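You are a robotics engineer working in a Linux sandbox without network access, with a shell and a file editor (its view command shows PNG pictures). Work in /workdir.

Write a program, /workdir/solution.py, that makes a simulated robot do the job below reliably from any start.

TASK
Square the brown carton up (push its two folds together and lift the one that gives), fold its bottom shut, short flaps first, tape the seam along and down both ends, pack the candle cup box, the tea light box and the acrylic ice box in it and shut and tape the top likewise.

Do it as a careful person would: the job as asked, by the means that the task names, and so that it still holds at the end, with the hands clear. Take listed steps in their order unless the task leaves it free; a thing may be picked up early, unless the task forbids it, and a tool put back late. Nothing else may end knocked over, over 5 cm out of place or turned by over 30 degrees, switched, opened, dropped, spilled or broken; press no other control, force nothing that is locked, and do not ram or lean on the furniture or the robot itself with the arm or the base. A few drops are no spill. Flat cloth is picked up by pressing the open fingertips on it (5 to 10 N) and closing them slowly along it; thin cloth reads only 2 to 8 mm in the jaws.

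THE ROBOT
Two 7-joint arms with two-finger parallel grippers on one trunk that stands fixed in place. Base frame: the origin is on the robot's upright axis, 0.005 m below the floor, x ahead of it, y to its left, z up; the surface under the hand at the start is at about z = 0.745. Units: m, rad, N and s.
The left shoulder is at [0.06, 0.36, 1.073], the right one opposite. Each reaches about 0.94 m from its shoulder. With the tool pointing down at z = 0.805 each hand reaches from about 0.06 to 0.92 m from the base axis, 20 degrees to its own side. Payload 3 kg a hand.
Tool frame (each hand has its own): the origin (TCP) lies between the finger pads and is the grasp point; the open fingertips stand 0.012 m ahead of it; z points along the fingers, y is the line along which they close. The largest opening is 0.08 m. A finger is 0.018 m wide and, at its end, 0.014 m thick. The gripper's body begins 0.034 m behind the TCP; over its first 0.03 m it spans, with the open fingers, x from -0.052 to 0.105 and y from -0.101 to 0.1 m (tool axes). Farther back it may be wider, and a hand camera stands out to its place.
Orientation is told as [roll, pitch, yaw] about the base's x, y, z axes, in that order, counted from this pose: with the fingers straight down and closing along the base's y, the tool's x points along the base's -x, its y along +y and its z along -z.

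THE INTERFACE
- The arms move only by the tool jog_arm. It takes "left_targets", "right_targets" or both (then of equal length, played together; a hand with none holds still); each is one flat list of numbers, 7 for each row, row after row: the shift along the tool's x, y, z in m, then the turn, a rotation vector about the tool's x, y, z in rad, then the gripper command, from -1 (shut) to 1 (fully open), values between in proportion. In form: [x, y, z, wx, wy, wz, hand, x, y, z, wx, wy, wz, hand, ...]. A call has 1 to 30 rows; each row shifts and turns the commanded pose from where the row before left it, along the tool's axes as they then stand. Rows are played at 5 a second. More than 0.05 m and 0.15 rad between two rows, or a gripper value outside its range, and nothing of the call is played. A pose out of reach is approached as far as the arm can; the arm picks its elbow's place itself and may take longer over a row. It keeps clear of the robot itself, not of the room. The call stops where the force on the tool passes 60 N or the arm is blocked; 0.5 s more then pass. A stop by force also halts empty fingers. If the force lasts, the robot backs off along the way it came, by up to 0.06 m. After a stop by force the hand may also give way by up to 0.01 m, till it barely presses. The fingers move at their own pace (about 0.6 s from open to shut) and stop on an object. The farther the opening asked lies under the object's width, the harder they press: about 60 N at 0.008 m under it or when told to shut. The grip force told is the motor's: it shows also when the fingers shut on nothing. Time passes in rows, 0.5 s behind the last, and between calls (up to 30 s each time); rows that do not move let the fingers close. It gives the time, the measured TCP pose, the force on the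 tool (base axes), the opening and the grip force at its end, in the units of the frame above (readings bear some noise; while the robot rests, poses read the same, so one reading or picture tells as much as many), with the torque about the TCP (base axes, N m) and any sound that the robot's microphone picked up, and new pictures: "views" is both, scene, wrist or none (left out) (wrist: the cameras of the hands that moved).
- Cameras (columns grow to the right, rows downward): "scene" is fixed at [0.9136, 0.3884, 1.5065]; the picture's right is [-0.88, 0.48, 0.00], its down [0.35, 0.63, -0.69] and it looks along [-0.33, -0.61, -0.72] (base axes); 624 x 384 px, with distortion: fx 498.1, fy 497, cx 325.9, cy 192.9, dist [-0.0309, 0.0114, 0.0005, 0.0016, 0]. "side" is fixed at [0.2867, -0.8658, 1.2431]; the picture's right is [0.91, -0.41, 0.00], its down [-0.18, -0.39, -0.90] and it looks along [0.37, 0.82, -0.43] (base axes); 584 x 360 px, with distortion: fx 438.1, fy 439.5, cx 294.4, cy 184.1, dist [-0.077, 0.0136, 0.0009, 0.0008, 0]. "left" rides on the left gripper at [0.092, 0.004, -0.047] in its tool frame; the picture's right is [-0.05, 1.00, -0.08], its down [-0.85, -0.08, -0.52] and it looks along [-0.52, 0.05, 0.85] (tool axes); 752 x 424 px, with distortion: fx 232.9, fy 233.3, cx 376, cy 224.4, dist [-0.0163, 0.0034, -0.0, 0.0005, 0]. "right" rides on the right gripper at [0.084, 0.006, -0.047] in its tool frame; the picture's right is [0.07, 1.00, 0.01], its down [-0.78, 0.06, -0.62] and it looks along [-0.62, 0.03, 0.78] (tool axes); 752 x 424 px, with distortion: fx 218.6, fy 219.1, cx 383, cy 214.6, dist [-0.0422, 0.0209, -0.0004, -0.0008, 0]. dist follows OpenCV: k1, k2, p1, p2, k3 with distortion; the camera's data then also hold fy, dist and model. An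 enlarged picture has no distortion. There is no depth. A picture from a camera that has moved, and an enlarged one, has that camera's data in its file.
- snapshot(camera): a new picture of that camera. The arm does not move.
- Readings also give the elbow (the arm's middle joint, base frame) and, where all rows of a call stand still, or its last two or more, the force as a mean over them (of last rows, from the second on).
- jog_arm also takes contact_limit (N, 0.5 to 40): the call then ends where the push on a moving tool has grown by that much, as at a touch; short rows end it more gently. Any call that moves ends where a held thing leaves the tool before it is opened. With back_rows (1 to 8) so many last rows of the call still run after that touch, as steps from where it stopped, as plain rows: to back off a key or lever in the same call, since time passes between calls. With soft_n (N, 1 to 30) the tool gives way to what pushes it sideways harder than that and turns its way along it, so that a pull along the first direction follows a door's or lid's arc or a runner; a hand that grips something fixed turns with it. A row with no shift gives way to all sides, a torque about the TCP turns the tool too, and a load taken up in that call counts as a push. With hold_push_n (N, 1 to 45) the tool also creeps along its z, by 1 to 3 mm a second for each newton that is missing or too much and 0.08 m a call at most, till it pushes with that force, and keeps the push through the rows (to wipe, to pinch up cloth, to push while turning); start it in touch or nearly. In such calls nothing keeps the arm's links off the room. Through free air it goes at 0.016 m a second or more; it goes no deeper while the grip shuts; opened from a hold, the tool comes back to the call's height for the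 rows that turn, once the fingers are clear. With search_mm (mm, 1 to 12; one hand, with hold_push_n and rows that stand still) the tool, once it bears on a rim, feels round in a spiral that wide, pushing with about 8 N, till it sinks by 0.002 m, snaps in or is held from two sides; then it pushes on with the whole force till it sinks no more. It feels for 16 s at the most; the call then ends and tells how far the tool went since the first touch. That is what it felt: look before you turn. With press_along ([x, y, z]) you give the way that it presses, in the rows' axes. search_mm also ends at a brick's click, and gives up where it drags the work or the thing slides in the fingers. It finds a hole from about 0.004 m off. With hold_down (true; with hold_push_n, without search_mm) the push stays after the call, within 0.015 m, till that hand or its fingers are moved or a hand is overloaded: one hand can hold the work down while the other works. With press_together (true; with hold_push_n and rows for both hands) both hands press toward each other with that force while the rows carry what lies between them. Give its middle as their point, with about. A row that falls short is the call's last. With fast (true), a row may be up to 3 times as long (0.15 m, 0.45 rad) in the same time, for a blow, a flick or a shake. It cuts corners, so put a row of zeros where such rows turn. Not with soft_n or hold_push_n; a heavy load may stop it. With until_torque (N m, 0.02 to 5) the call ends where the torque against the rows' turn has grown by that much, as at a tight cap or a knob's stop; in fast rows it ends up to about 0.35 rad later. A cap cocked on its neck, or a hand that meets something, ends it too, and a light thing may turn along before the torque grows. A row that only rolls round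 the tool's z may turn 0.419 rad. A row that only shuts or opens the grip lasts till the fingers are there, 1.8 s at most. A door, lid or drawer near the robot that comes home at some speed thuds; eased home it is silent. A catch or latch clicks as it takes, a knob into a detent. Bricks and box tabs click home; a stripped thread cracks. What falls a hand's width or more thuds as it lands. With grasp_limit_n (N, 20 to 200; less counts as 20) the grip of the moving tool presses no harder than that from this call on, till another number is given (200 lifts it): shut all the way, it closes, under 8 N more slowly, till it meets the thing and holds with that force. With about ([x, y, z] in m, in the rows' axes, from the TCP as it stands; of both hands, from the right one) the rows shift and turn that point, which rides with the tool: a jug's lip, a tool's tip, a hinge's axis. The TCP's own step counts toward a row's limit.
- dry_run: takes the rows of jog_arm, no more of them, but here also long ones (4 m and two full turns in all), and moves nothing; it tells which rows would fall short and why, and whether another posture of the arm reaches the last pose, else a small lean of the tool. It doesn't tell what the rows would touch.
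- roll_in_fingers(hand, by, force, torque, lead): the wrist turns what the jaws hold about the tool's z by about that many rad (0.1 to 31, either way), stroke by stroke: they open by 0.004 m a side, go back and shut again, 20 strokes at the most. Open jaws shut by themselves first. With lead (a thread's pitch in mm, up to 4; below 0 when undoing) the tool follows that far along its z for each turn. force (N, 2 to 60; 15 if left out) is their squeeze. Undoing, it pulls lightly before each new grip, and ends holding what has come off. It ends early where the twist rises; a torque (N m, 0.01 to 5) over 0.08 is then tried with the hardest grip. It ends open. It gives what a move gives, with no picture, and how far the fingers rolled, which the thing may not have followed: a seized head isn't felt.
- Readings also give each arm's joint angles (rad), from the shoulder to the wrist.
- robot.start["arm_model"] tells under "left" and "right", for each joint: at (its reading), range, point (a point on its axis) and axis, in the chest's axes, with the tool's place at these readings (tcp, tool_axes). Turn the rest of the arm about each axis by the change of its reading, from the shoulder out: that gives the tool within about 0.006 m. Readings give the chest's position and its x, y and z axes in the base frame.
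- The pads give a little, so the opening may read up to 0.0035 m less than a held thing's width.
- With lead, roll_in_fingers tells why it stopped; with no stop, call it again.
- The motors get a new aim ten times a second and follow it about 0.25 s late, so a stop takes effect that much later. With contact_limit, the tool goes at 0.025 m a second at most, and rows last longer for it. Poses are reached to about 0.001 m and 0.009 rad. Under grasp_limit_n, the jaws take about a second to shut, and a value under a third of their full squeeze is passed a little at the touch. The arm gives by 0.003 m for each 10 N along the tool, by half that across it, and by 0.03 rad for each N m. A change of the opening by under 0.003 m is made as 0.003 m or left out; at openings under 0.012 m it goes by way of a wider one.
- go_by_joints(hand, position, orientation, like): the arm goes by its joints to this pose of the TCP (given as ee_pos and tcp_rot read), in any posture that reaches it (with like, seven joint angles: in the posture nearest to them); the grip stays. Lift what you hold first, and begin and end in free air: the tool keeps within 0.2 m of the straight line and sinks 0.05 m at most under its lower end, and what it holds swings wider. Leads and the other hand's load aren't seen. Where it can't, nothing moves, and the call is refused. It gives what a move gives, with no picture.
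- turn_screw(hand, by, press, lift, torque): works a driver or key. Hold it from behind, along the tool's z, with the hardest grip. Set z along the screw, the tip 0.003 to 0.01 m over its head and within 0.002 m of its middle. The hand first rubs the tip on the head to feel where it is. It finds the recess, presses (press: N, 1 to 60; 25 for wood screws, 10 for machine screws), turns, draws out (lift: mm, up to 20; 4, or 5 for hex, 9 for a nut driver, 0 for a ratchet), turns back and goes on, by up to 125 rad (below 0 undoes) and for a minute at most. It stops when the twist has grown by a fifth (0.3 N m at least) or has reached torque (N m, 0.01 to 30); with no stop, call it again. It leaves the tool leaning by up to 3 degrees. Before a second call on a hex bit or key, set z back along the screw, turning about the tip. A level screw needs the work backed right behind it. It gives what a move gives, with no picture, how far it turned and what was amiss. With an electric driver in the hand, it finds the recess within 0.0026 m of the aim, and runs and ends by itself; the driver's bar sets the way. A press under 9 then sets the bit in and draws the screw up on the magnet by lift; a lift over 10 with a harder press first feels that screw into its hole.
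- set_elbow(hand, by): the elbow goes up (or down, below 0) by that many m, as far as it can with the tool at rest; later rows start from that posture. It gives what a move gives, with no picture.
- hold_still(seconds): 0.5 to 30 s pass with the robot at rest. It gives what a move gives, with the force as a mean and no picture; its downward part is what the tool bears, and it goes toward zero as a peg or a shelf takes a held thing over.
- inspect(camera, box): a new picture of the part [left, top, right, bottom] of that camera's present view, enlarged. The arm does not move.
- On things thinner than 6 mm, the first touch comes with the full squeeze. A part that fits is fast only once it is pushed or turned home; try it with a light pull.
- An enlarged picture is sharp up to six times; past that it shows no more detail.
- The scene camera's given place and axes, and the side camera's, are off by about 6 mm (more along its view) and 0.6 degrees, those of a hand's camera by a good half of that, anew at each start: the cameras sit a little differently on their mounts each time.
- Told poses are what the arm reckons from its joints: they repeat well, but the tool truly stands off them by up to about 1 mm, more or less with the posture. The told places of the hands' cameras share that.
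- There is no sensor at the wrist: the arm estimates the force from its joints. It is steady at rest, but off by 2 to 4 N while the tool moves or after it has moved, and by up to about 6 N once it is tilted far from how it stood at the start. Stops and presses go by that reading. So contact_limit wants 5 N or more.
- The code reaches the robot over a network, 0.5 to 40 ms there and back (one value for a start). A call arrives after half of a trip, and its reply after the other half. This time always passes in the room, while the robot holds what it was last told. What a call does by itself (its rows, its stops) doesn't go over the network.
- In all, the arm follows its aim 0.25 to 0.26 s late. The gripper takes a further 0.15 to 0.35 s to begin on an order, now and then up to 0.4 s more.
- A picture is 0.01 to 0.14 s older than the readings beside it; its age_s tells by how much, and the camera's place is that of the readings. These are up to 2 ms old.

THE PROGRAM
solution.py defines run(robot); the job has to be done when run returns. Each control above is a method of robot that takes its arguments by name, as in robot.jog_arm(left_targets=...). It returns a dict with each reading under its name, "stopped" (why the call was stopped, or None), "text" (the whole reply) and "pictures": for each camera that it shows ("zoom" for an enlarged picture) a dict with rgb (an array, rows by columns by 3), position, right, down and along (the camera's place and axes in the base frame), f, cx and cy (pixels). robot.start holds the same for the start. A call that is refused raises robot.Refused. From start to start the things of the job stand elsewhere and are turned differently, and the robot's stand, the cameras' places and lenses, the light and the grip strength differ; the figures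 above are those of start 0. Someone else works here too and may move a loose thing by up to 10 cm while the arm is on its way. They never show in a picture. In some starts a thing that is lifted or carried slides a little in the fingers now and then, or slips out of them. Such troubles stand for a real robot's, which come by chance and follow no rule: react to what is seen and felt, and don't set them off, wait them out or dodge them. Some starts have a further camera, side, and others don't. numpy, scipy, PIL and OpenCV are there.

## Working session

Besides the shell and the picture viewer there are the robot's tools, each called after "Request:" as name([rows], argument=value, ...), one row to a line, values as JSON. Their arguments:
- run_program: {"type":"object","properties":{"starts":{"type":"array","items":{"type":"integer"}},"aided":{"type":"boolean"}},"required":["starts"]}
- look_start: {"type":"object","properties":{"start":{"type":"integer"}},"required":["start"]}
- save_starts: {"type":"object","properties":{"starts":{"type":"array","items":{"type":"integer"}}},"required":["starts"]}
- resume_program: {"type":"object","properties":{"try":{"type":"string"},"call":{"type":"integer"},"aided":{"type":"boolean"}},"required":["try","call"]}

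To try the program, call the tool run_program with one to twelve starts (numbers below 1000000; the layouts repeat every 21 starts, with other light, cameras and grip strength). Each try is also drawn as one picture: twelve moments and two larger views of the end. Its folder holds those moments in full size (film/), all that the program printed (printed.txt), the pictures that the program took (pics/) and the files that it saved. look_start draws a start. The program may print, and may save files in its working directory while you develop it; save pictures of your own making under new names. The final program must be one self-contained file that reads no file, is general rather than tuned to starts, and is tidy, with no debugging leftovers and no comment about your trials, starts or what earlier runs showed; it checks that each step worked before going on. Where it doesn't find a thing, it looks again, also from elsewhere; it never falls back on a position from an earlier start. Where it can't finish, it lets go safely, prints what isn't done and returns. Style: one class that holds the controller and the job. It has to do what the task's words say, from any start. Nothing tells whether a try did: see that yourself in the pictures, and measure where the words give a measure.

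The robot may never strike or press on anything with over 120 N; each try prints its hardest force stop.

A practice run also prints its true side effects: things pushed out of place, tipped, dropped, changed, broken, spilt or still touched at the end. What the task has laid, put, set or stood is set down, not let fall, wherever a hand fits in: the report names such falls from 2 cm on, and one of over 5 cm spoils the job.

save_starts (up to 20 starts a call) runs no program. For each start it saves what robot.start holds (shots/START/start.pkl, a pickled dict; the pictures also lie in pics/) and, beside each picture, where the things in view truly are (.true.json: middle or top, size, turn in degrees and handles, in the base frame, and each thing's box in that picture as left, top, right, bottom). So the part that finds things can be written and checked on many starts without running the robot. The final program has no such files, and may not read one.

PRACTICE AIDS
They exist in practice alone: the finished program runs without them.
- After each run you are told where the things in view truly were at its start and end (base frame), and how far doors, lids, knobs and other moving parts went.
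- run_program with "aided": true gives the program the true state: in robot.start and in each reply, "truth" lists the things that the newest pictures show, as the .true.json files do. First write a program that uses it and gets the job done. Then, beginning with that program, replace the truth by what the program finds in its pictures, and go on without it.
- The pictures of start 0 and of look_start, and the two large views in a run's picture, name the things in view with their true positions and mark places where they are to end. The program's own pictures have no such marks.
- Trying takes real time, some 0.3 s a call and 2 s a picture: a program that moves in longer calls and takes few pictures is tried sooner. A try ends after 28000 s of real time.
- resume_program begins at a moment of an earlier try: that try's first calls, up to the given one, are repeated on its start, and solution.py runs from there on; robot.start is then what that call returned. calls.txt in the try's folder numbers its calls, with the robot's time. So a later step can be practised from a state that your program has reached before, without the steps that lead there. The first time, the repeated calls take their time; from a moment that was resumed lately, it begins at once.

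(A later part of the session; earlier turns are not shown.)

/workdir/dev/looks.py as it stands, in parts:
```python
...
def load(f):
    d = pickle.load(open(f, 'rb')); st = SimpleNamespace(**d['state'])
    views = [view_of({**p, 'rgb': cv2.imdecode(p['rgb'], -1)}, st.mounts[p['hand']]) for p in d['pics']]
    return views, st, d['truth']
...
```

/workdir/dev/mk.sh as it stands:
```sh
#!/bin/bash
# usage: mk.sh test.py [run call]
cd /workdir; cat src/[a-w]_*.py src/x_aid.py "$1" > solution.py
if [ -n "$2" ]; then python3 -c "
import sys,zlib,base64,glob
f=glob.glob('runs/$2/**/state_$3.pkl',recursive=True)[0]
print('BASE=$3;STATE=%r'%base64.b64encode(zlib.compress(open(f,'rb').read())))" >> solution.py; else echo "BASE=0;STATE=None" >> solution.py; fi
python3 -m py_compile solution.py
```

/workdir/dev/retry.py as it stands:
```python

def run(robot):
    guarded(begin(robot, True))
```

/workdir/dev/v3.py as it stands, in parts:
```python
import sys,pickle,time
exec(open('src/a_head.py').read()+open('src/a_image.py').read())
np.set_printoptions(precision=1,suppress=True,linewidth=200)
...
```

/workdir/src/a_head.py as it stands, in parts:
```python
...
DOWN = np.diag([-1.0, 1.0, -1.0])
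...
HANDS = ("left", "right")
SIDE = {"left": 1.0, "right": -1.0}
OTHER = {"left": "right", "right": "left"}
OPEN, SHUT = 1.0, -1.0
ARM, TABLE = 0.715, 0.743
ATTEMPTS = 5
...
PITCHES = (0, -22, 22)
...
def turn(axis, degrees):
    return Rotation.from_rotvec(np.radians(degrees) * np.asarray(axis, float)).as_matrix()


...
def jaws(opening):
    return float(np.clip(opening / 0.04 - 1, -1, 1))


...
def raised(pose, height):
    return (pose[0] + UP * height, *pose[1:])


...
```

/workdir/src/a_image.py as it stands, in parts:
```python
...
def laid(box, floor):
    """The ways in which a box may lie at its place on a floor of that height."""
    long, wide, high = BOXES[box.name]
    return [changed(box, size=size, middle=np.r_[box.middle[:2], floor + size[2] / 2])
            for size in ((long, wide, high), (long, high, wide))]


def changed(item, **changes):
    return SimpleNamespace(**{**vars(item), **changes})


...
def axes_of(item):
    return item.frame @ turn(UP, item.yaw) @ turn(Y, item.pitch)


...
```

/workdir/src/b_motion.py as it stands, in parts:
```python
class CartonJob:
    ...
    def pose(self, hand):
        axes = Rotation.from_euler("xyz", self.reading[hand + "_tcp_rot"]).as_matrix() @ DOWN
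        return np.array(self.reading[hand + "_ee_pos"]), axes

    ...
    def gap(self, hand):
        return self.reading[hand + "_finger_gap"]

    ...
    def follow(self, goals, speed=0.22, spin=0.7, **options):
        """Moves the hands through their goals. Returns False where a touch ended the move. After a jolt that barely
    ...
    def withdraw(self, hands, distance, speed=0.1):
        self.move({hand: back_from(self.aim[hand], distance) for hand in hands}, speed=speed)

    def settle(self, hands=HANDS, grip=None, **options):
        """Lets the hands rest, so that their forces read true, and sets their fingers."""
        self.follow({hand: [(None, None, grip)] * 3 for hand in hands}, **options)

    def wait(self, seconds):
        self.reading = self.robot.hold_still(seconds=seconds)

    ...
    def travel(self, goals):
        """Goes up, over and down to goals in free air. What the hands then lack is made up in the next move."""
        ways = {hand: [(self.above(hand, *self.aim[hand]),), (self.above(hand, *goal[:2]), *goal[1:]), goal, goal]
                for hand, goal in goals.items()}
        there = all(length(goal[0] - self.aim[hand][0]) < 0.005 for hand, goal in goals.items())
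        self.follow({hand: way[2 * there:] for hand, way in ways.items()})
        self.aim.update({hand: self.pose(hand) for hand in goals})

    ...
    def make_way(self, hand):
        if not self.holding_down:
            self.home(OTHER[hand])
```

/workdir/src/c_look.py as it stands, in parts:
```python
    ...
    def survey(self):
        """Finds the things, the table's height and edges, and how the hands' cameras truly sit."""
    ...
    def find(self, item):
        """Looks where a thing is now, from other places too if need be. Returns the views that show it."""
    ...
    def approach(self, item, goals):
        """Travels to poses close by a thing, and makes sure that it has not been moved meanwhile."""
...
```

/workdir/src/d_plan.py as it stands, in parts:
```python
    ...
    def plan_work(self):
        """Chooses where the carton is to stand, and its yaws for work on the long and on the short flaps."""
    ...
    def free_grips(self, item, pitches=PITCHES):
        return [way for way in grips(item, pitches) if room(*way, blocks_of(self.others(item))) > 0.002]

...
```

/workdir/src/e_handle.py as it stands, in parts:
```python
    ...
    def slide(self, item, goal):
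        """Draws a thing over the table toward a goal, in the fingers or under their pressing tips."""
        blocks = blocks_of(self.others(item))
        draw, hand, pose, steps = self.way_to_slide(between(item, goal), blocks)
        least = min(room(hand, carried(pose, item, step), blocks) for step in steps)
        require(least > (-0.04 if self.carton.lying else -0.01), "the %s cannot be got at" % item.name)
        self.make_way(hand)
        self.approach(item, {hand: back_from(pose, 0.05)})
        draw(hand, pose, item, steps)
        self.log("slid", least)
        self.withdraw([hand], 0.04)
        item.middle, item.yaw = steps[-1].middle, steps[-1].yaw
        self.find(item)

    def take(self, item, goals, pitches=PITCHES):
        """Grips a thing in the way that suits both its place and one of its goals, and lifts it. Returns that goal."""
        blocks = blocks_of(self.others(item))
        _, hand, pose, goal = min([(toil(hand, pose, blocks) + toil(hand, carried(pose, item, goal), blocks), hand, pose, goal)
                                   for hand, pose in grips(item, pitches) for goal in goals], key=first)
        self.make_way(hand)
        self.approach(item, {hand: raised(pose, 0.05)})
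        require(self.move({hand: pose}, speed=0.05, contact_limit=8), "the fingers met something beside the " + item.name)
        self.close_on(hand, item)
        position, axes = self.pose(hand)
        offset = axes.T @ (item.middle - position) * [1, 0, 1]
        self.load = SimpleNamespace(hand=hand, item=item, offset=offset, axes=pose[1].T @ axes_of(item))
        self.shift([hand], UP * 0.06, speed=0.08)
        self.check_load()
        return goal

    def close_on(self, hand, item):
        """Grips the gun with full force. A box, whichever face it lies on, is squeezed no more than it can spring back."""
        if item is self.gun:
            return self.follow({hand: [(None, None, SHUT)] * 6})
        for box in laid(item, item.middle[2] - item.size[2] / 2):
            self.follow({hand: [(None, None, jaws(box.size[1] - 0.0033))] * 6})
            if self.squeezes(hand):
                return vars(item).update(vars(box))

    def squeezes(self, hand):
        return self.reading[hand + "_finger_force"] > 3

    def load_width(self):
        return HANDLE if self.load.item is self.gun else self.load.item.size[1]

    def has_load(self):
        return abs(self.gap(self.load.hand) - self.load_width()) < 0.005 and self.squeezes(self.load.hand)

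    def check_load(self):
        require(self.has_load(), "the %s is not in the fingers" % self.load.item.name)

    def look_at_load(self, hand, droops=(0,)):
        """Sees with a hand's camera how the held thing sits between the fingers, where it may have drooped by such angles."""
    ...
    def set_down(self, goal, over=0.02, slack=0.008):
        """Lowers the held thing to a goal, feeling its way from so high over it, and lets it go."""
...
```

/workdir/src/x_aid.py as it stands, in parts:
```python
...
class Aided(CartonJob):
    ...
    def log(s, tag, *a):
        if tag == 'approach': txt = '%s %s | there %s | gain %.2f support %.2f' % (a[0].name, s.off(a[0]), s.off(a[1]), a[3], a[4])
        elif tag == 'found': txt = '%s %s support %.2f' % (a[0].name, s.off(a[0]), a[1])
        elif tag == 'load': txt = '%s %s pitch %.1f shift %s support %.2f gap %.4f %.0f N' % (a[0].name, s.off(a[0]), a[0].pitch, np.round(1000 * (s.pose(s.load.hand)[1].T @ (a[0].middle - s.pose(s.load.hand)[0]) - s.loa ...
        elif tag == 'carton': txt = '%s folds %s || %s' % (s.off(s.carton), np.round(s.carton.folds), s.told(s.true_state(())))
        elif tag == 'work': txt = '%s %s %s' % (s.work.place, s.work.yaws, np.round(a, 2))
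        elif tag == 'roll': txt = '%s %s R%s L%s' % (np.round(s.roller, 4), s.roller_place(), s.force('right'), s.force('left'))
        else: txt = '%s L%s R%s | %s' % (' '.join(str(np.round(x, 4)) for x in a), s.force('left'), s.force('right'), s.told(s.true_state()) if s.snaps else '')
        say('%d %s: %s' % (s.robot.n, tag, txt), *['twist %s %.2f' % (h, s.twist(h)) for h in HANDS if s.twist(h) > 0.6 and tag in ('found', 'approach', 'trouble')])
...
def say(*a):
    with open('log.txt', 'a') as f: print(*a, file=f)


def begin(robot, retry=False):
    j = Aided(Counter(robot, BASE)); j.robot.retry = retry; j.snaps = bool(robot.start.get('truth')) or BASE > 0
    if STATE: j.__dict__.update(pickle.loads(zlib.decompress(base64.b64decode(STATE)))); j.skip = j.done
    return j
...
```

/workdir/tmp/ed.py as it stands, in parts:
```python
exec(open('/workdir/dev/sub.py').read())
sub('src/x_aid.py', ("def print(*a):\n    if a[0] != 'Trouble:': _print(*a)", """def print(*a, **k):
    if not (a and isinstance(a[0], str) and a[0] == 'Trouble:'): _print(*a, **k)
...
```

```bash
cd /workdir && for r in runs/101_*; do echo -n "$(basename $r): "; grep ' load: ' $r/log.txt | awk '{printf "%s %.1f/%s  ", substr($3,1,3), $(NF-2)*1000, $(NF-1)}'; echo; done
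```

```text
101_start65: can 50.5/5  tea 40.3/6  acr 49.0/8  tap 22.0/35  tap 22.0/36  can 50.2/5  tea 40.3/6  tea 40.3/6  acr 49.3/8  acr 49.0/7  tap 22.0/36  tap 22.0/36  
101_start66: acr 49.9/13  can 51.8/10  tea 41.8/10  tap 22.0/26  tap 22.0/26  can 51.5/11  tea 41.5/10  acr 49.6/10  tap 22.0/26  tap 22.0/26  tap 22.0/26  
101_start67: can 51.2/16  tea 41.6/15  acr 49.5/19  acr 49.5/16  tap 22.1/33  tap 22.1/33  can 51.2/15  tea 41.3/16  tea 41.3/16  acr 49.5/16  tap 22.1/33  tap 22.1/33  
101_start70: can 50.8/9  tea 40.3/12  tea 40.6/7  tap 22.0/49  tap 22.0/49  can 50.8/9  tea 40.6/8  tea 40.6/10  acr 49.3/14  tap 22.0/49  tap 22.0/49  
101_start71: can 51.3/11  tea 41.5/12  acr 49.7/16  tap 22.0/40  tap 22.0/40  can 51.3/11  tea 41.6/12  tea 41.3/12  acr 49.7/15  tap 22.0/40  tap 22.0/40  
101_start72: can 50.9/25  tea 37.2/21  acr 49.2/21  tap 22.1/59  tap 22.1/59  can 50.9/16  tea 37.2/22  acr 49.2/23  tap 22.1/59  tap 22.1/59  
101_start73: can 51.1/9  tea 41.2/9  acr 49.7/13  acr 49.5/13  tap 22.0/34  tap 22.0/34  can 51.1/10  tea 41.2/10  acr 49.5/10  tap 22.0/34  tap 22.0/34  
101_start75: tea 41.3/10  acr 49.8/11  tap 22.0/37  tap 22.0/37  can 51.2/8  tea 41.0/10  acr 49.4/10  tap 22.0/37  tap 22.0/37  
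101_start76: 
101_start78: can 50.3/14  tea 40.4/14  can 50.0/15  tap 22.0/59  tap 22.0/59  can 41.4/22  tea 40.1/14  tea 40.1/13  acr 49.2/17  tap 22.0/59  tap 22.0/59  
101_start82: can 51.5/15  tea 41.7/19  tap 21.8/49  tap 21.8/48  can 51.1/18  tea 41.3/18  acr 49.5/18  tap 21.8/49  tap 21.8/49  
101_start83: can 51.5/12  tea 41.8/12  acr 50.0/11  tap 22.0/30  tap 22.0/30  can 51.7/12  tea 41.5/12  acr 49.8/12  tap 22.0/30  tap 22.0/29  
```

```bash
cd /workdir && grep -n -A14 "^def grips\|^def laid\|^def tows" src/a_poses.py src/a_image.py | cut -d- -f3- | cut -c1-170 | head -70
```

```text
src/a_poses.py:135:def grips(item, pitches):
    """The ways, (hand, pose), to grip the tape gun by its handle or a box across its width."""
    along = heading(item.yaw)
    if item.name == "tape gun":
        return [("right", (item.middle + UP * 0.001, frame(-UP, -along), jaws(0.055)))]
    _, width, height = item.size
    poses = [(item.middle + UP * (height / 2 - 0.015) + slant(way, pitch) * 0.012, frame(-slant(way, pitch), -way),
              jaws(width + 0.016)) for way in (along, -along) for pitch in pitches]
    return [(hand, pose) for pose in poses for hand in HANDS]


def on_roll(gun, short, tilt, gap):
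    """The way to set the edge of the right hand's far pad on the gun's roll, so far short of its middle."""
    roll = gun.middle + axes_of(gun) @ ROLL_TOP
    out = unit((roll - shoulder("right")) * [1, 1, 0])

src/a_poses.py:166:def tows(item):
    """The ways, (hand, pose), to grip the tape gun from afar: by its handle's end, or between its roll and the boss on its hub."""
    if item.name != "tape gun":
        return []
    back = -heading(item.yaw)
    ways = [("right", (item.middle + back * 0.095 + UP * 0.001, lean(back, tilt), jaws(0.055))) for tilt in (0, 12, 24, 32)]
    return ways + [on_roll(item, 0.0535 - 0.08 * cos(tilt), tilt, 0.08) for tilt in (14, 23)]


def carried(pose, item, goal):
    """Where a hand's pose on a thing comes to when the thing is brought to a goal."""
    spin = axes_of(goal) @ axes_of(item).T
    return (goal.middle + spin @ (pose[0] - item.middle), spin @ pose[1], *pose[2:])



src/a_image.py:11:def laid(box, floor):
    """The ways in which a box may lie at its place on a floor of that height."""
    long, wide, high = BOXES[box.name]
    return [changed(box, size=size, middle=np.r_[box.middle[:2], floor + size[2] / 2])
            for size in ((long, wide, high), (long, high, wide))]


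def changed(item, **changes):
    return SimpleNamespace(**{**vars(item), **changes})


def near(item, goal, distance, degrees):
    return np.linalg.norm(item.middle - goal.middle) < distance and abs(item.yaw - goal.yaw) < degrees
```

```bash
cd /workdir && cat > tmp/t.py <<'EOF'

def run(robot):
    s = begin(robot); s.skip = 0; s.survey(); s.plan_work(); s.snaps = False
    def g(h, *ws):
        s.follow({h: [(None, None, jaws(w / 1000)) for w in ws]})
    def close_on(self, h, item):
        w = item.size[1] * 1000
        g(h, *[w + 2] * 4); p = s.gap(h) * 1000; g(h, *[p - 2.08] * 5)
        say('T', item.name[:3], h[0], 'pre %.1f' % (p - w), rd(h, w))
    def rd(h, w): return '%.2f/%.1f' % (s.gap(h) * 1000 - w, s.reading[h + '_finger_force'])
    def where(h, b):
        s.robot.snapshot(camera=h); t = s.robot.last.get(b.name); p, A = s.pose(h)
        return 'lost' if not t else str(np.round(A.T @ (np.array(t['centre']) - p) * 1000)).replace(' ', '').replace('.', ',')
    Aided.close_on = close_on; Aided.check_load = lambda s: None
    for b in s.boxes:
      for rep in range(2):
        if not s.free_grips(b): continue
        try:
            s.find(b); home = changed(b); s.take(b, [b], (12,) if rep and s.free_grips(b, (12,)) else PITCHES); h = s.load.hand; w = b.size[1] * 1000; out = [rd(h, w), where(h, b)]
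            here = s.aim[h]
            for k in range(2):
                s.travel({h: (np.array([0.5, 0.25 * SIDE[h], 1.0]), turn(X, 15) @ DOWN)}); s.travel({h: here}); out += [rd(h, w), where(h, b)]
            say('T   ', *out); s.set_down(home)
        except RuntimeError as e:
            say('T', e); s.load = None
            s.aim = {h: s.pose(h) for h in HANDS}; s.settle(HANDS, jaws(0.068)); s.withdraw(HANDS, 0.04); s.settle(HANDS, OPEN)
EOF
dev/mk.sh tmp/t.py
```

```text
(no output)
```

Request:
run_program(starts=[76,50,78,65,66], aided=true)

```text
start 76: the program ran to its end; ended at 353 s after 146 calls; force stops 0; side effects: none; picture: runs/109_start76/film.png
truly, at the start (base frame, m): brown carton middle [0.564, -0.093, 0.742], turned -14.0 degrees; candle cup box middle [0.702, 0.075, 0.762], turned 83.0 degrees; brown carton inside top [0.553, -0.136, 0.812], turned -14.0 degrees; tea light box middle [0.631, 0.121, 0.76], turned -104.0 degrees; acrylic ice box middle [0.487, 0.17, 0.761], turned 55.0 degrees; red tape gun middle [0.541, -0.353, 0.77], turned 57.0 degrees; brown carton left bottom flap middle [0.518, -0.165, 0.749], turned to 0.0 degrees (shut 90.0, open 0.0); brown carton front bottom flap middle [0.543, -0.175, 0.742], turned to 0.0 degrees (shut 90.0, open 0.0); brown carton left wall middle [0.537, -0.086, 0.749], turned to 2.0 degrees (shut 90.0, open 0.0); brown carton back bottom flap middle [0.674, -0.208, 0.751], turned to 0.0 degrees (shut 90.0, open 0.0); brown carton left top flap middle [0.557, -0.007, 0.749], turned to 0.0 degrees (shut 90.0, open 0.0); brown carton right bottom flap middle [0.702, -0.211, 0.745], turned to -0.0 degrees (shut 90.0, open 0.0); brown carton back wall middle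 [0.695, -0.126, 0.751], turned to 178.0 degrees (shut 90.0, open 0.0); brown carton front top flap middle [0.585, -0.01, 0.742], turned to 0.0 degrees (shut 90.0, open 0.0); brown carton back top flap middle [0.716, -0.043, 0.751], turned to 0.0 degrees (shut 90.0, open 0.0)
truly, at the end (base frame, m): brown carton middle [0.564, -0.093, 0.742], turned -14.0 degrees; candle cup box middle [0.701, 0.08, 0.762], turned 83.0 degrees; brown carton inside top [0.553, -0.136, 0.812], turned -14.0 degrees; tea light box middle [0.631, 0.124, 0.76], turned -103.0 degrees; acrylic ice box middle [0.486, 0.172, 0.761], turned 55.0 degrees; brown carton left top flap middle [0.557, -0.007, 0.749], turned to 0.0 degrees (shut 90.0, open 0.0); brown carton front top flap middle [0.585, -0.01, 0.742], turned to 0.0 degrees (shut 90.0, open 0.0); brown carton left wall middle [0.537, -0.086, 0.749], turned to 2.0 degrees (shut 90.0, open 0.0); brown carton back top flap middle [0.716, -0.043, 0.751], turned to 0.0 degrees (shut 90.0, open 0.0); brown carton left bottom flap middle [0.518, -0.165, 0.749], turned to 0.0 degrees (shut 90.0, open 0.0); brown carton right top flap middle [0.742, -0.054, 0.745], turned to -0.0 degrees (shut 90.0, open 0.0); brown carton front bottom flap middle [0.543, -0.175, 0.742], turned to 0.0 degrees (shut 90.0, open 0.0); brown carton back wall middle [0.695, -0.126, 0.751], turned to 178.0 degrees (shut 90.0, open 0.0); red tape gun middle [0.541, -0.353, 0.77], turned 57.0 degrees; brown carton back bottom flap middle [0.674, -0.208, 0.751], turned to 0.0 degrees (shut 90.0, open 0.0); brown carton right bottom flap middle [0.702, -0.211, 0.745], turned to -0.0 degrees (shut 90.0, open 0.0)
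truly, parts that move: brown carton left bottom flap turns from 90 (shut) to 0 (open) degrees: 0 at the start, 0 to 0 on the way, 0 at the end; brown carton front bottom flap turns from 90 (shut) to 0 (open) degrees: 0 at the start, 0 to 0 on the way, 0 at the end; brown carton left wall turns from 90 (shut) to 0 (open) degrees: 2 at the start, 2 to 2 on the way, 2 at the end; brown carton back bottom flap turns from 90 (shut) to 0 (open) degrees: 0 at the start, 0 to 0 on the way, 0 at the end; brown carton left top flap turns from 90 (shut) to 0 (open) degrees: 0 at the start, 0 to 0 on the way, 0 at the end; brown carton right bottom flap turns from 90 (shut) to 0 (open) degrees: -0 at the start, -0 to -0 on the way, -0 at the end; brown carton back wall turns from 90 (shut) to 0 (open) degrees: 178 at the start, 178 to 178 on the way, 178 at the end; brown carton front top flap turns from 90 (shut) to 0 (open) degrees: 0 at the start, 0 to 0 on the way, 0 at the end

start 50: the program ran to its end; ended at 425 s after 167 calls; force stops 0; side effects: none; picture: runs/109_start50/film.png
truly, at the start (base frame, m): brown carton middle [0.636, -0.215, 0.737], turned -44.0 degrees; candle cup box middle [0.482, -0.029, 0.756], turned -85.0 degrees; brown carton inside top [0.605, -0.247, 0.806], turned -44.0 degrees; tea light box middle [0.668, 0.028, 0.754], turned 157.0 degrees; acrylic ice box middle [0.658, 0.187, 0.755], turned -68.0 degrees; brown carton left bottom flap middle [0.56, -0.254, 0.743], turned to 0.0 degrees (shut 90.0, open 0.0); brown carton front bottom flap middle [0.577, -0.276, 0.737], turned to 0.0 degrees (shut 90.0, open 0.0); brown carton left wall middle [0.616, -0.196, 0.743], turned to 2.0 degrees (shut 90.0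, open 0.0); brown carton left top flap middle [0.673, -0.137, 0.743], turned to 0.0 degrees (shut 90.0, open 0.0); brown carton back bottom flap middle [0.674, -0.37, 0.745], turned to 0.0 degrees (shut 90.0, open 0.0); brown carton front top flap middle [0.695, -0.154, 0.737], turned to 0.0 degrees (shut 90.0, open 0.0); brown carton right bottom flap middle [0.697, -0.386, 0.739], turned to -0.0 degrees (shut 90.0, open 0.0); brown carton back wall middle [0.733, -0.309, 0.745], turned to 178.0 degrees (shut 90.0, open 0.0)
truly, at the end (base frame, m): brown carton middle [0.636, -0.215, 0.737], turned -44.0 degrees; candle cup box middle [0.482, -0.031, 0.756], turned -85.0 degrees; brown carton inside top [0.605, -0.247, 0.806], turned -44.0 degrees; tea light box middle [0.674, 0.028, 0.754], turned 156.0 degrees; acrylic ice box middle [0.658, 0.192, 0.755], turned -67.0 degrees; leaflet middle [0.952, 0.088, 0.867], turned -39.0 degrees; brown carton left top flap middle [0.673, -0.137, 0.743], turned to 0.0 degrees (shut 90.0, open 0.0); brown carton front top flap middle [0.695, -0.154, 0.737], turned to 0.0 degrees (shut 90.0, open 0.0); brown carton left wall middle [0.616, -0.196, 0.743], turned to 2.0 degrees (shut 90.0, open 0.0)
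truly, parts that move: brown carton left bottom flap turns from 90 (shut) to 0 (open) degrees: 0 at the start, 0 to 0 on the way, 0 at the end; brown carton front bottom flap turns from 90 (shut) to 0 (open) degrees: 0 at the start, 0 to 0 on the way, 0 at the end; brown carton left wall turns from 90 (shut) to 0 (open) degrees: 2 at the start, 2 to 2 on the way, 2 at the end; brown carton left top flap turns from 90 (shut) to 0 (open) degrees: 0 at the start, 0 to 0 on the way, 0 at the end; brown carton back bottom flap turns from 90 (shut) to 0 (open) degrees: 0 at the start, 0 to 0 on the way, 0 at the end; brown carton front top flap turns from 90 (shut) to 0 (open) degrees: 0 at the start, 0 to 0 on the way, 0 at the end; brown carton right bottom flap turns from 90 (shut) to 0 (open) degrees: -0 at the start, -0 to -0 on the way, -0 at the end; brown carton back wall turns from 90 (shut) to 0 (open) degrees: 178 at the start, 178 to 178 on the way, 178 at the end

start 78: the program ran to its end; ended at 349 s after 150 calls; force stops 0; side effects: none; picture: runs/109_start78/film.png
truly, at the start (base frame, m): brown carton middle [0.671, -0.304, 0.746], turned -30.0 degrees; candle cup box middle [0.533, -0.148, 0.765], turned 15.0 degrees; brown carton inside top [0.649, -0.342, 0.815], turned -30.0 degrees; tea light box middle [0.604, 0.04, 0.763], turned -58.0 degrees; acrylic ice box middle [0.772, -0.041, 0.764], turned 49.0 degrees; brown carton left bottom flap middle [0.607, -0.36, 0.752], turned to 0.0 degrees (shut 90.0, open 0.0); brown carton front bottom flap middle [0.629, -0.377, 0.746], turned to 0.0 degrees (shut 90.0, open 0.0); brown carton left wall middle [0.647, -0.29, 0.752], turned to 2.0 degrees (shut 90.0, open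 0.0); brown carton left top flap middle [0.688, -0.22, 0.752], turned to 0.0 degrees (shut 90.0, open 0.0); brown carton front top flap middle [0.714, -0.23, 0.746], turned to 0.0 degrees (shut 90.0, open 0.0)
truly, at the end (base frame, m): brown carton middle [0.671, -0.304, 0.746], turned -30.0 degrees; candle cup box middle [0.536, -0.15, 0.765], turned 16.0 degrees; brown carton inside top [0.649, -0.342, 0.815], turned -30.0 degrees; tea light box middle [0.609, 0.036, 0.763], turned -58.0 degrees; acrylic ice box middle [0.776, -0.041, 0.764], turned 47.0 degrees; brown carton left top flap middle [0.688, -0.22, 0.752], turned to 0.0 degrees (shut 90.0, open 0.0); brown carton front top flap middle [0.714, -0.23, 0.746], turned to 0.0 degrees (shut 90.0, open 0.0); leaflet middle [0.999, 0.024, 0.877], turned -52.0 degrees; brown carton back top flap middle [0.831, -0.298, 0.755], turned to 0.0 degrees (shut 90.0, open 0.0); brown carton left wall middle [0.647, -0.29, 0.752], turned to 2.0 degrees (shut 90.0, open 0.0); brown carton back wall middle [0.788, -0.371, 0.755], turned to 178.0 degrees (shut 90.0, open 0.0); brown carton left bottom flap middle [0.607, -0.36, 0.752], turned to 0.0 degrees (shut 90.0, open 0.0); brown carton front bottom flap middle [0.629, -0.377, 0.746], turned to 0.0 degrees (shut 90.0, open 0.0); brown carton back bottom flap middle [0.746, -0.445, 0.755], turned to 0.0 degrees (shut 90.0, open 0.0); brown carton right bottom flap middle [0.771, -0.455, 0.748], turned to -0.0 degrees (shut 90.0, open 0.0); door middle [0.687, 0.851, 1.003], turned to 0.0 degrees (shut 0.0, open 100.0)
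truly, parts that move: brown carton left bottom flap turns from 90 (shut) to 0 (open) degrees: 0 at the start, 0 to 0 on the way, 0 at the end; brown carton front bottom flap turns from 90 (shut) to 0 (open) degrees: 0 at the start, 0 to 0 on the way, 0 at the end; brown carton left wall turns from 90 (shut) to 0 (open) degrees: 2 at the start, 2 to 2 on the way, 2 at the end; brown carton left top flap turns from 90 (shut) to 0 (open) degrees: 0 at the start, 0 to 0 on the way, 0 at the end; brown carton front top flap turns from 90 (shut) to 0 (open) degrees: 0 at the start, 0 to 0 on the way, 0 at the end; brown carton back wall turns from 90 (shut) to 0 (open) degrees: 178 at the start, 178 to 178 on the way, 178 at the end; brown carton back top flap turns from 90 (shut) to 0 (open) degrees: 0 at the start, 0 to 0 on the way, 0 at the end; brown carton back bottom flap turns from 90 (shut) to 0 (open) degrees: 0 at the start, 0 to 0 on the way, 0 at the end

start 65: the program ran to its end; ended at 284 s after 110 calls; force stops 0; side effects: none; picture: runs/109_start65/film.png
truly, at the start (base frame, m): brown carton middle [0.657, -0.168, 0.742], turned -73.0 degrees; candle cup box middle [0.78, -0.039, 0.761], turned 122.0 degrees; brown carton inside top [0.614, -0.181, 0.811], turned -73.0 degrees; tea light box middle [0.46, -0.009, 0.759], turned 114.0 degrees; acrylic ice box middle [0.708, 0.13, 0.76], turned 111.0 degrees; brown carton back bottom flap middle [0.614, -0.322, 0.75], turned to 0.0 degrees (shut 90.0, open 0.0); brown carton front bottom flap middle [0.575, -0.193, 0.742], turned to 0.0 degrees (shut 90.0, open 0.0); brown carton left bottom flap middle [0.571, -0.165, 0.748], turned to 0.0 degrees (shut 90.0, open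 0.0); brown carton right bottom flap middle [0.626, -0.347, 0.744], turned to -0.0 degrees (shut 90.0, open 0.0); brown carton back wall middle [0.696, -0.298, 0.75], turned to 178.0 degrees (shut 90.0, open 0.0); brown carton left wall middle [0.649, -0.142, 0.748], turned to 2.0 degrees (shut 90.0, open 0.0); brown carton right wall middle [0.704, -0.324, 0.744], turned to 2.0 degrees (shut 90.0, open 0.0); brown carton back top flap middle [0.777, -0.273, 0.75], turned to 0.0 degrees (shut 90.0, open 0.0); brown carton left top flap middle [0.727, -0.119, 0.748], turned to 0.0 degrees (shut 90.0, open 0.0); brown carton front top flap middle [0.738, -0.144, 0.742], turned to 0.0 degrees (shut 90.0, open 0.0); brown carton right top flap middle [0.781, -0.301, 0.744], turned to -0.0 degrees (shut 90.0, open 0.0)
truly, at the end (base frame, m): brown carton middle [0.657, -0.168, 0.742], turned -73.0 degrees; candle cup box middle [0.841, -0.058, 0.761], turned 122.0 degrees; brown carton inside top [0.614, -0.181, 0.811], turned -73.0 degrees; tea light box middle [0.46, -0.011, 0.759], turned 114.0 degrees; acrylic ice box middle [0.708, 0.133, 0.76], turned 111.0 degrees; brown carton left top flap middle [0.727, -0.119, 0.748], turned to 0.0 degrees (shut 90.0, open 0.0); brown carton front top flap middle [0.738, -0.144, 0.742], turned to 0.0 degrees (shut 90.0, open 0.0); brown carton left wall middle [0.649, -0.142, 0.748], turned to 2.0 degrees (shut 90.0, open 0.0); brown carton left bottom flap middle [0.571, -0.165, 0.748], turned to 0.0 degrees (shut 90.0, open 0.0); brown carton front bottom flap middle [0.575, -0.193, 0.742], turned to 0.0 degrees (shut 90.0, open 0.0); leaflet middle [1.085, -0.002, 0.872], turned -57.0 degrees; brown carton back top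 flap middle [0.777, -0.273, 0.75], turned to 0.0 degrees (shut 90.0, open 0.0); brown carton back wall middle [0.696, -0.298, 0.75], turned to 178.0 degrees (shut 90.0, open 0.0); brown carton right top flap middle [0.781, -0.301, 0.744], turned to -0.0 degrees (shut 90.0, open 0.0); brown carton right bottom flap middle [0.626, -0.347, 0.744], turned to -0.0 degrees (shut 90.0, open 0.0)
truly, parts that move: brown carton back bottom flap turns from 90 (shut) to 0 (open) degrees: 0 at the start, 0 to 0 on the way, 0 at the end; brown carton front bottom flap turns from 90 (shut) to 0 (open) degrees: 0 at the start, 0 to 0 on the way, 0 at the end; brown carton left bottom flap turns from 90 (shut) to 0 (open) degrees: 0 at the start, 0 to 0 on the way, 0 at the end; brown carton right bottom flap turns from 90 (shut) to 0 (open) degrees: -0 at the start, -0 to -0 on the way, -0 at the end; brown carton back wall turns from 90 (shut) to 0 (open) degrees: 178 at the start, 178 to 178 on the way, 178 at the end; brown carton left wall turns from 90 (shut) to 0 (open) degrees: 2 at the start, 2 to 2 on the way, 2 at the end; brown carton right wall turns from 90 (shut) to 0 (open) degrees: 2 at the start, 2 to 2 on the way, 2 at the end; brown carton back top flap turns from 90 (shut) to 0 (open) degrees: 0 at the start, 0 to 0 on the way, 0 at the end

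start 66: the program ran to its end; ended at 165 s after 56 calls; force stops 0; side effects: none; picture: runs/109_start66/film.png
truly, at the start (base frame, m): brown carton middle [0.666, -0.001, 0.737], turned -74.0 degrees; candle cup box middle [0.448, 0.035, 0.756], turned -32.0 degrees; brown carton inside top [0.623, -0.014, 0.806], turned -74.0 degrees; tea light box middle [0.461, 0.11, 0.754], turned -38.0 degrees; acrylic ice box middle [0.575, 0.15, 0.755], turned -140.0 degrees; brown carton back bottom flap middle [0.622, -0.155, 0.746], turned to 0.0 degrees (shut 90.0, open 0.0); brown carton back wall middle [0.704, -0.131, 0.746], turned to 178.0 degrees (shut 90.0, open 0.0); leaflet middle [0.879, 0.177, 0.868], turned -68.0 degrees; brown carton front bottom flap middle [0.584, -0.025, 0.737], turned to 0.0 degrees (shut 90.0, open 0.0); brown carton back top flap middle [0.785, -0.106, 0.746], turned to 0.0 degrees (shut 90.0, open 0.0); brown carton left bottom flap middle [0.58, 0.002, 0.743], turned to 0.0 degrees (shut 90.0, open 0.0); brown carton left top flap middle [0.736, 0.048, 0.743], turned to 0.0 degrees (shut 90.0, open 0.0); brown carton left wall middle [0.658, 0.025, 0.743], turned to 2.0 degrees (shut 90.0, open 0.0); red tape gun middle [0.831, -0.341, 0.764], turned 7.0 degrees; brown carton front top flap middle [0.747, 0.023, 0.737], turned to 0.0 degrees (shut 90.0, open 0.0)
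truly, at the end (base frame, m): brown carton middle [0.666, -0.001, 0.737], turned -74.0 degrees; candle cup box middle [0.448, 0.035, 0.756], turned -32.0 degrees; brown carton inside top [0.623, -0.014, 0.806], turned -74.0 degrees; tea light box middle [0.461, 0.11, 0.754], turned -38.0 degrees; acrylic ice box middle [0.575, 0.151, 0.755], turned -139.0 degrees; brown carton left bottom flap middle [0.58, 0.002, 0.743], turned to 0.0 degrees (shut 90.0, open 0.0); brown carton left wall middle [0.658, 0.025, 0.743], turned to 2.0 degrees (shut 90.0, open 0.0); brown carton front bottom flap middle [0.584, -0.025, 0.737], turned to 0.0 degrees (shut 90.0, open 0.0); brown carton left top flap middle [0.736, 0.048, 0.743], turned to 0.0 degrees (shut 90.0, open 0.0); brown carton front top flap middle [0.747, 0.023, 0.737], turned to 0.0 degrees (shut 90.0, open 0.0); leaflet middle [0.879, 0.177, 0.868], turned -68.0 degrees; brown carton back bottom flap middle [0.622, -0.155, 0.746], turned to 0.0 degrees (shut 90.0, open 0.0); brown carton back wall middle [0.704, -0.131, 0.746], turned to 178.0 degrees (shut 90.0, open 0.0); brown carton back top flap middle [0.785, -0.106, 0.746], turned to 0.0 degrees (shut 90.0, open 0.0); brown carton right bottom flap middle [0.634, -0.18, 0.739], turned to -0.0 degrees (shut 90.0, open 0.0); brown carton right wall middle [0.712, -0.157, 0.739], turned to 2.0 degrees (shut 90.0, open 0.0)
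truly, parts that move: brown carton back bottom flap turns from 90 (shut) to 0 (open) degrees: 0 at the start, 0 to 0 on the way, 0 at the end; brown carton back wall turns from 90 (shut) to 0 (open) degrees: 178 at the start, 178 to 178 on the way, 178 at the end; brown carton front bottom flap turns from 90 (shut) to 0 (open) degrees: 0 at the start, 0 to 0 on the way, 0 at the end; brown carton back top flap turns from 90 (shut) to 0 (open) degrees: 0 at the start, 0 to 0 on the way, 0 at the end; brown carton left bottom flap turns from 90 (shut) to 0 (open) degrees: 0 at the start, 0 to 0 on the way, 0 at the end; brown carton left top flap turns from 90 (shut) to 0 (open) degrees: 0 at the start, 0 to 0 on the way, 0 at the end; brown carton left wall turns from 90 (shut) to 0 (open) degrees: 2 at the start, 2 to 2 on the way, 2 at the end; brown carton front top flap turns from 90 (shut) to 0 (open) degrees: 0 at the start, 0 to 0 on the way, 0 at the end
```

```bash
cd /workdir && for r in runs/109_*; do echo "## $r"; grep -E '^T |heard' $r/log.txt | cut -c1-150; done
```

```text
## runs/109_start50
T can r pre 2.1 -0.70/1.4
T    -0.70/0.9 [-1,-0,17,] -0.70/1.3 [-2,-1,17,] -0.70/1.6 [-1,0,17,]
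T can r pre 2.1 -0.70/1.3
T    -0.70/1.3 [-1,-0,17,] -0.70/1.3 [-2,-0,17,] -0.70/1.4 [-1,0,17,]
T tea r pre 1.5 -0.90/2.3
T    -0.90/2.5 [-2,-0,15,] -0.90/2.9 [-4,-1,15,] -0.90/2.8 [-3,-0,14,]
T tea r pre 2.2 -0.20/1.3
T    -0.20/0.7 [-1,-1,14,] -0.20/1.0 [-2,-1,14,] -0.20/1.1 [-1,-1,14,]
T acr l pre 2.0 -0.40/2.5
T    -0.40/2.1 [3,-1,16,] -0.40/2.1 [3,-0,16,] -0.40/2.3 [3,-1,16,]
T acr l pre 1.7 -0.40/2.9
T    -0.40/2.3 [2,-0,15,] -0.40/2.9 [1,0,16,] -0.40/2.9 [2,-0,15,]
## runs/109_start65
T the candle cup box has been moved
T a pose was out of reach
T tea r pre 2.0 -0.50/2.4
T    -0.50/1.8 [-1,-0,17,] -0.50/2.1 [-1,-0,17,] -0.50/2.3 [-1,-1,18,]
T stopped in row 4 (right hand): the held thing left the tool; the commanded pose is now the measured one
T acr l pre 2.1 -0.40/2.3
T    -0.40/2.4 [-0,0,16,] -0.40/2.2 [0,-0,17,] -0.40/2.1 [0,-0,17,]
T acr l pre 1.5 -0.40/3.3
T    -0.40/2.8 [-2,-0,17,] -0.40/3.3 [-2,-0,17,] -0.40/3.7 [-2,-0,17,]
## runs/109_start66
T acr l pre 2.1 0.20/2.8
T    0.20/2.5 [1,-0,18,] 0.20/2.4 [-1,-0,17,] 0.20/3.0 [0,-0,18,]
T acr l pre 1.8 -0.10/2.3
T    -0.10/2.8 [-1,-1,19,] -0.10/2.7 [-2,0,18,] -0.10/2.6 [-1,-0,18,]
## runs/109_start76
T can l pre 2.0 -0.60/1.2
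T    -0.20/2.8 [-1,0,18,] -0.10/3.6 [-1,-1,20,] -0.40/1.6 [-1,0,21,]
T can l pre 1.6 -0.80/2.0
T    -0.80/2.1 [-3,0,18,] -0.80/2.0 [-2,0,18,] -0.80/1.7 [-2,-0,18,]
T tea l pre 2.0 -0.50/1.4
T    -0.20/2.8 [-1,0,16,] 0.00/3.5 [-0,-0,17,] -0.40/2.3 [-1,-0,20,]
T tea l pre 2.0 -0.30/2.3
T    0.00/2.8 [-1,0,16,] 0.00/2.8 [-2,0,16,] -0.20/3.1 [-2,-0,18,]
T acr r pre 2.0 -0.40/2.4
T    -0.40/2.6 [2,1,16,] -0.40/2.4 [2,0,17,] -0.40/1.9 [2,0,16,]
T acr l pre 1.6 -0.60/2.9
T    -0.60/2.8 [-2,0,17,] -0.60/2.9 [-1,-0,17,] -0.60/3.8 [-1,0,17,]
## runs/109_start78
T can r pre 2.0 -0.50/3.0
T    -0.50/2.7 [1,-0,16,] -0.50/2.9 [1,0,16,] -0.50/2.7 [2,0,16,]
T can r pre 1.5 -0.60/4.6
T    -0.60/4.8 [1,-0,16,] -0.60/4.3 [0,1,16,] -0.60/4.5 [0,1,16,]
T tea r pre 2.3 -0.20/2.4
T    -0.20/3.2 [-3,-0,14,] -0.20/2.8 [-3,-1,16,] -0.20/3.6 [-2,-0,17,]
T tea r pre 1.7 -0.40/5.1
T    -0.40/4.5 [-2,-0,13,] -0.50/4.6 [-3,-1,14,] -0.50/4.1 [-3,-0,14,]
T acr r pre 2.0 -0.30/4.7
T    -0.30/4.5 [2,1,13,] -0.30/4.2 [2,-0,14,] -0.30/4.6 [3,0,14,]
T acr r pre 1.8 -0.30/4.8
T    -0.30/5.7 [5,0,14,] -0.30/5.6 [4,0,13,] -0.30/5.5 [3,0,13,]
```

```bash
cd /workdir && grep -h "does not go down" runs/0[6-9]*/log.txt runs/101*/log.txt | wc -l; grep -l "does not go down" runs/*/log.txt; cat src/c_look.py
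```

```text
0
    # ------------------------------------------------------------------ looking

    def look(self, hands=HANDS):
        self.settle(hands, views="wrist")
        return [view_of(self.reading["pictures"][hand], self.mounts[hand]) for hand in hands]

    def look_round(self, offset):
        views = []
        for x, y, z, inward, tilt in SURVEY:
            self.move({hand: (offset + [x, y * SIDE[hand], z], lean(-heading(-inward * SIDE[hand]), tilt), OPEN)
                       for hand in HANDS})
            views += self.look()
        self.home(*HANDS)
        return views

    def spot(self, views, item, within, yaws, height=0.0):
        """A thing as the views bear it out best, and the share of its edges that show. A box may lie on either face,
        on the table or on the flat carton; a carton that is not yet squared may stand at any angle."""
        trials = laid(item, self.table) if item.name in BOXES else [changed(item)]
        if item.name in BOXES and not height and self.carton.lying:
            trials += laid(item, self.table + 3 * BOARD)
        if item.name == "carton" and item.angle != FLAT and not self.squared:
            trials += [changed(item, angle=float(angle)) for angle in range(3, 85 if item.lying else 115, 13)]
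        outside = self.carton if self.squared and item.name in BOXES else None
        found = [(locate(views, trial, within, yaws, height=height, outside=outside), trial) for trial in trials]
        return max(found, key=lambda entry: entry[0] + 0.04 * (entry is found[0]))[::-1]

    def make_out(self, views):
        """Finds the things of the job anywhere ahead. Returns the names of those that do not show."""
        middle, self.table = np.array([0.65, -0.05, 0.0]), TABLE
        found = [self.spot(views, thing(name, middle), 0.55, np.arange(0, 180, 6), 0.012) for name in BOXES]
        self.table = np.median([box.middle[2] - box.size[2] / 2 for box, _ in found])
        flat = thing("carton", middle + UP * (self.table + BOARD), lying=True, angle=FLAT, folds=np.zeros(4), lower_fold=0)
        found += [self.spot(views, item, 0.6, np.arange(-180, 180, 3))
                  for item in (thing("tape gun", middle + UP * (self.table + 0.029)), flat)]
        *self.boxes, self.gun, self.carton = map(first, found)
        return [item.name for item, support in found if support < 0.27]

    def survey(self):
        """Finds the things, the table's height and edges, and how the hands' cameras truly sit."""
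        for offset in (Y * -0.06, X * 0.03 - Y * 0.15):
            views = self.look_round(offset)
            missing = self.make_out(views)
            if not missing:
                break
        require(not missing, "not to be seen: " + ", ".join(missing))
        things = [*self.boxes, self.gun, self.carton]
        rise = self.touch_table(things) - self.table
        self.table += rise
        for item in things:
            item.middle[2] = self.table + item.size[2] / 2 if item.name in BOXES else item.middle[2] + rise
        errors = [(mount, "error", step) for mount in self.mounts.values() for step in np.diag([0.003] * 3 + [0.006] * 3)]
        fit(views, things, errors + [knob for item in things for knob in knobs_of(item)])
        self.leaflet = thing("leaflet", [0.8, -0.05, self.table])
        if locate(views, self.leaflet, 0.5, np.arange(-180, 20, 2), tries=10) < 0.45:
            self.leaflet = None
        self.table_edges = table_edges(views, self.table, np.array([item.middle for item in [*things, self.leaflet] if item]))
        if self.leaflet:
            self.table_edges.append(short_of_wall(self.leaflet, self.table_edges))
        self.gun_home = changed(self.gun)

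    def touch_table(self, things):
        """Feels for the table's height at a bare spot among the things."""
        blocks = blocks_of(things)
        spots = np.random.default_rng(0).dirichlet([0.5] * len(things), 800) @ [item.middle for item in things]
        spots[:, 2] = self.table + 0.012
        ways = [(hand, (0 * X, lean(heading(yaw), 0), jaws(0.014))) for hand in HANDS for yaw in range(90, 271, 30)]
        spot = spots[np.argmin(risk(clearance(spots[:, None], blocks) - 0.03, most_room(ways, spots, blocks)) + 0.1 * spots @ X)]
        hand, (_, *rest) = max(ways, key=lambda way: most_room([way], spot, blocks))
        self.travel({hand: (spot + UP * 0.025, *rest)})
        require(not self.move({hand: (spot - UP * 0.02,)}, speed=0.012, contact_limit=6), "the table is not where it seems")
        height = self.pose(hand)[0][2] - 0.0123
        self.home(hand)
        return height

    def vantage(self, hand, item, swing, distance):
        """A pose from which a hand's camera sees a thing, past the carton if that stands before it."""
        out, options = heading(bearing(shoulder(hand) - item.middle) - swing * SIDE[hand]), []
        screens = [] if item is self.carton else shape(self.carton)[0]
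        for away in np.linspace(-0.04, 0.26, 6):
            position, axes = np.r_[(item.middle + out * away)[:2], self.table + 0.33], lean(out, 150 * away - 15)
            beyond = max(strain(hand, position, axes) - 0.97, 0.3 - position[0], 0)
            seen = in_sight(outline(item), position + axes @ CAMERA, screens).mean()
            options.append((1000 * beyond - seen + 2 * abs(away - distance), (position, axes, OPEN)))
        return min(options, key=first)[1]

    def look_from(self, goals):
        """Travels to poses, by way of home where an empty arm has twisted, and looks with those hands."""
        self.home(*(hand for hand in goals if self.twist(hand) > 0.8 and not self.load))
        self.travel(goals)
        return self.look(list(goals))

    def find(self, item):
        """Looks where a thing is now, from other places too if need be. Returns the views that show it."""
        hands, looks = nearer_hands(item), [(15, 0.2, 0.22), (45, 0.2, 0.3)]
        if item is not self.carton or item.lying:
            hands, looks = hands[:1], [*looks, (15, -0.04, 0.3)]
            self.make_way(*hands)
        for swing, distance, within in looks:
            views = self.look_from({hand: self.vantage(hand, item, swing, distance) for hand in hands})
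            seen, support = self.spot(views, item, within, item.yaw + np.arange(-90, 90, 3))
            self.log("found", seen, support)
            if support > (0.35 if item is self.carton else 0.5) - 0.08 * near(seen, item, 0.03, 10):
                vars(item).update(vars(seen))
                return views
        raise RuntimeError("the %s is not to be seen" % item.name)

    def approach(self, item, goals):
        """Travels to poses close by a thing, and makes sure that it has not been moved meanwhile."""
        views, there, elsewhere = self.look_from(goals), changed(item), changed(item)
        support = fit(views, [there], knobs_of(there))
        gain = locate(views, elsewhere, 0.12, item.yaw + np.arange(-30, 31, 3)) - support
        seen = elsewhere if gain > 0.12 else there
        self.log("approach", item, there, elsewhere, gain, support)
        require(near(seen, item, 0.008 if support > 0.33 else 0.02, 6), "the %s has been moved" % item.name)

    def find_carton(self):
        """Looks at the standing carton, and at how far each of its upper flaps is folded."""
        views = self.find(self.carton)
        for index in (1, 3, 0, 2):
            self.carton.folds[index] = seen_fold(views, self.carton, index)
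        fit(views, [self.carton], knobs_of(self.carton))
        self.log("carton", views)
```

```bash
cd /workdir && grep -n "squeezes\|has_load\|check_load\|load_width" src/*.py | cut -c1-140 && cat > tmp/e.py <<'EOF'
import sys; sys.path.insert(0,'dev'); from sub import *
sub('src/e_handle.py','''        self.make_way(hand)
        self.approach(item, {hand: raised(pose, 0.05)})
''','''        self.make_way(hand)
        self.settle([hand], OPEN)
        self.approach(item, {hand: raised(pose, 0.05)})
''')
sub('src/e_handle.py','''        self.close_on(hand, item)
        position, axes = self.pose(hand)
''','''        empty = self.close_on(hand, item)
        position, axes = self.pose(hand)
''')
sub('src/e_handle.py','''offset=offset, axes=pose[1].T @ axes_of(item))''','''offset=offset, axes=pose[1].T @ axes_of(item), empty=empty)''')
a=open('src/e_handle.py').read()
i,j=a.index('    def close_on'),a.index('    def load_width')
a=a[:i]+'''    def close_on(self, hand, item):
        """Grips the gun with full force and a box, whichever face it lies on, with the least. For that the jaws stop
        just short of it and are then asked for its width, which their least step takes them a millimetre past.
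        Returns the gap at which they would stand with nothing between them."""
        if item is self.gun:
            self.set_jaws(hand, 0, 0)
            return 0.0
        for box, dent in product(laid(item, item.middle[2] - item.size[2] / 2), (0, 0.001, 0.002)):
            wide = box.size[1] - dent + 0.002
            self.set_jaws(hand, wide + 0.006, wide)
            empty = min(self.gap(hand), wide + 0.0005) - LEAST_STEP
            self.set_jaws(hand, empty + 0.0009)
            self.log("closed", 1000 * (empty - box.size[1]), 1000 * (self.gap(hand) - empty), self.reading[hand + "_finger_force"])
            if self.squeezes(hand, empty):
                vars(item).update(vars(box))
                return empty
        raise RuntimeError("the fingers do not meet the " + item.name)

    def squeezes(self, hand, empty):
        return self.gap(hand) > empty + 0.00015 or self.reading[hand + "_finger_force"] > 1.1

'''+a[j:]
open('src/e_handle.py','w').write(a)
sub('src/e_handle.py','''        return abs(self.gap(self.load.hand) - self.load_width()) < 0.005 and self.squeezes(self.load.hand)
''','''        hand = self.load.hand
        return abs(self.gap(hand) - self.load_width()) < 0.005 and self.squeezes(hand, self.load.empty)
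''')
sub('src/b_motion.py','''    def wait(self, seconds):''','''    def set_jaws(self, hand, *openings):
        self.follow({hand: [(None, None, jaws(opening)) for opening in openings for _ in range(4)]})

    def wait(self, seconds):''')
sub('src/a_head.py','''OPEN, SHUT = 1.0, -1.0
''','''OPEN, SHUT, LEAST_STEP = 1.0, -1.0, 0.003
''')
sub('src/x_aid.py','''        elif tag == 'work':''','''        elif tag == 'closed': txt = str(np.round(a, 1))
        elif tag == 'work':''')
EOF
python3 tmp/e.py; cat dev/smoke.py | head -60
```

```text
src/e_handle.py:57:        self.check_load()
src/e_handle.py:66:            if self.squeezes(hand):
src/e_handle.py:69:    def squeezes(self, hand):
src/e_handle.py:72:    def load_width(self):
src/e_handle.py:75:    def has_load(self):
src/e_handle.py:76:        return abs(self.gap(self.load.hand) - self.load_width()) < 0.005 and self.squeezes(self.load.hand)
src/e_handle.py:78:    def check_load(self):
src/e_handle.py:79:        require(self.has_load(), "the %s is not in the fingers" % self.load.item.name)
src/e_handle.py:84:        self.check_load()
src/e_handle.py:109:        self.check_load()
src/e_handle.py:111:        self.settle([hand], jaws(self.load_width() + 0.009))
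src/j_job.py:7:        if load and not self.has_load():
"""Runs solution.py against a kinematic stub (no physics, vision stubbed, checks off) to catch plain coding errors."""
import os, sys, pickle, glob
os.chdir('/workdir'); G = {'__name__': '__main__'}
S = pickle.load(open('data/scenes.pkl', 'rb'))[int((sys.argv + [4])[1])]; start = pickle.load(open(glob.glob('shots/*/start.pkl')[0], 'rb'))
exec(compile(open('solution.py').read(), 'solution.py', 'exec'))
os.makedirs('tmp/smoke', exist_ok=True); os.chdir('tmp/smoke'); os.system('rm -f *')
class Stub:
    class Refused(Exception): pass
    def __init__(s): s.start = {k: v for k, v in start.items() if k != 'truth'}; s.o = dict(s.start, stopped=None, text='snap'); s.n = 0
    def jog_arm(s, **k):
        s.o = o = dict(s.o); s.n += 1
        for h in HANDS:
            rows = np.reshape(k.get(h + '_targets', []), (-1, 7)); assert len(rows) <= 30
            p, R = np.array(o[h + '_ee_pos']), Rotation.from_euler('xyz', o[h + '_tcp_rot']).as_matrix() @ DOWN
            for r in rows:
                assert length(r[:3]) <= 0.05 and length(r[3:6]) <= 0.15 and abs(r[6]) <= 1, r
                p, R = p + R @ r[:3], R @ Rotation.from_rotvec(r[3:6]).as_matrix()
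            o[h + '_ee_pos'], o[h + '_tcp_rot'] = p, Rotation.from_matrix(R @ DOWN).as_euler('xyz')
        return o
    def __getattr__(s, k): return lambda **kw: s.o
def require(c, t): pass
_locate = locate
def locate(views, item, *a, **k):
    if item.name == 'leaflet': vars(item).update(vars(S[1][5]))
    return 0.9
def fit(*a, **k): return 0.9
def tinted(*a): return 0.9
def line_support(*a): return 0.1
def table_edges(*a): return list(S[2])
def seen_fold(v, c, i): return c.folds[i]
def make_out(s, views):
    s.table = S[0]; s.boxes = [laid(b, s.table)[0] for b in S[1][:3]]; s.carton, s.gun = S[1][3:5]; return []
CartonJob.make_out = make_out; _tt = CartonJob.touch_table
CartonJob.touch_table = lambda s, t: (_tt(s, t), S[0])[1]
CartonJob.feel = lambda s, place, normal: (s.roll(place), 0.0)[1]
CartonJob.look = lambda s, hands=HANDS: (s.settle(hands), [])[1]
r = Stub(); run(r); print(r.n, 'calls'); os.system('grep -A30 "CRASH\\|TROUBLE" log.txt 2>/dev/null | tail -12 | cut -c1-200')
```

```bash
cd /workdir && dev/mk.sh dev/retry.py && OMP_NUM_THREADS=1 python3 dev/smoke.py 4; df -h . | tail -1
```

```text
The carton is packed, shut and taped.
471 calls
/dev/vda        252G   12G   70G  15% /
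```

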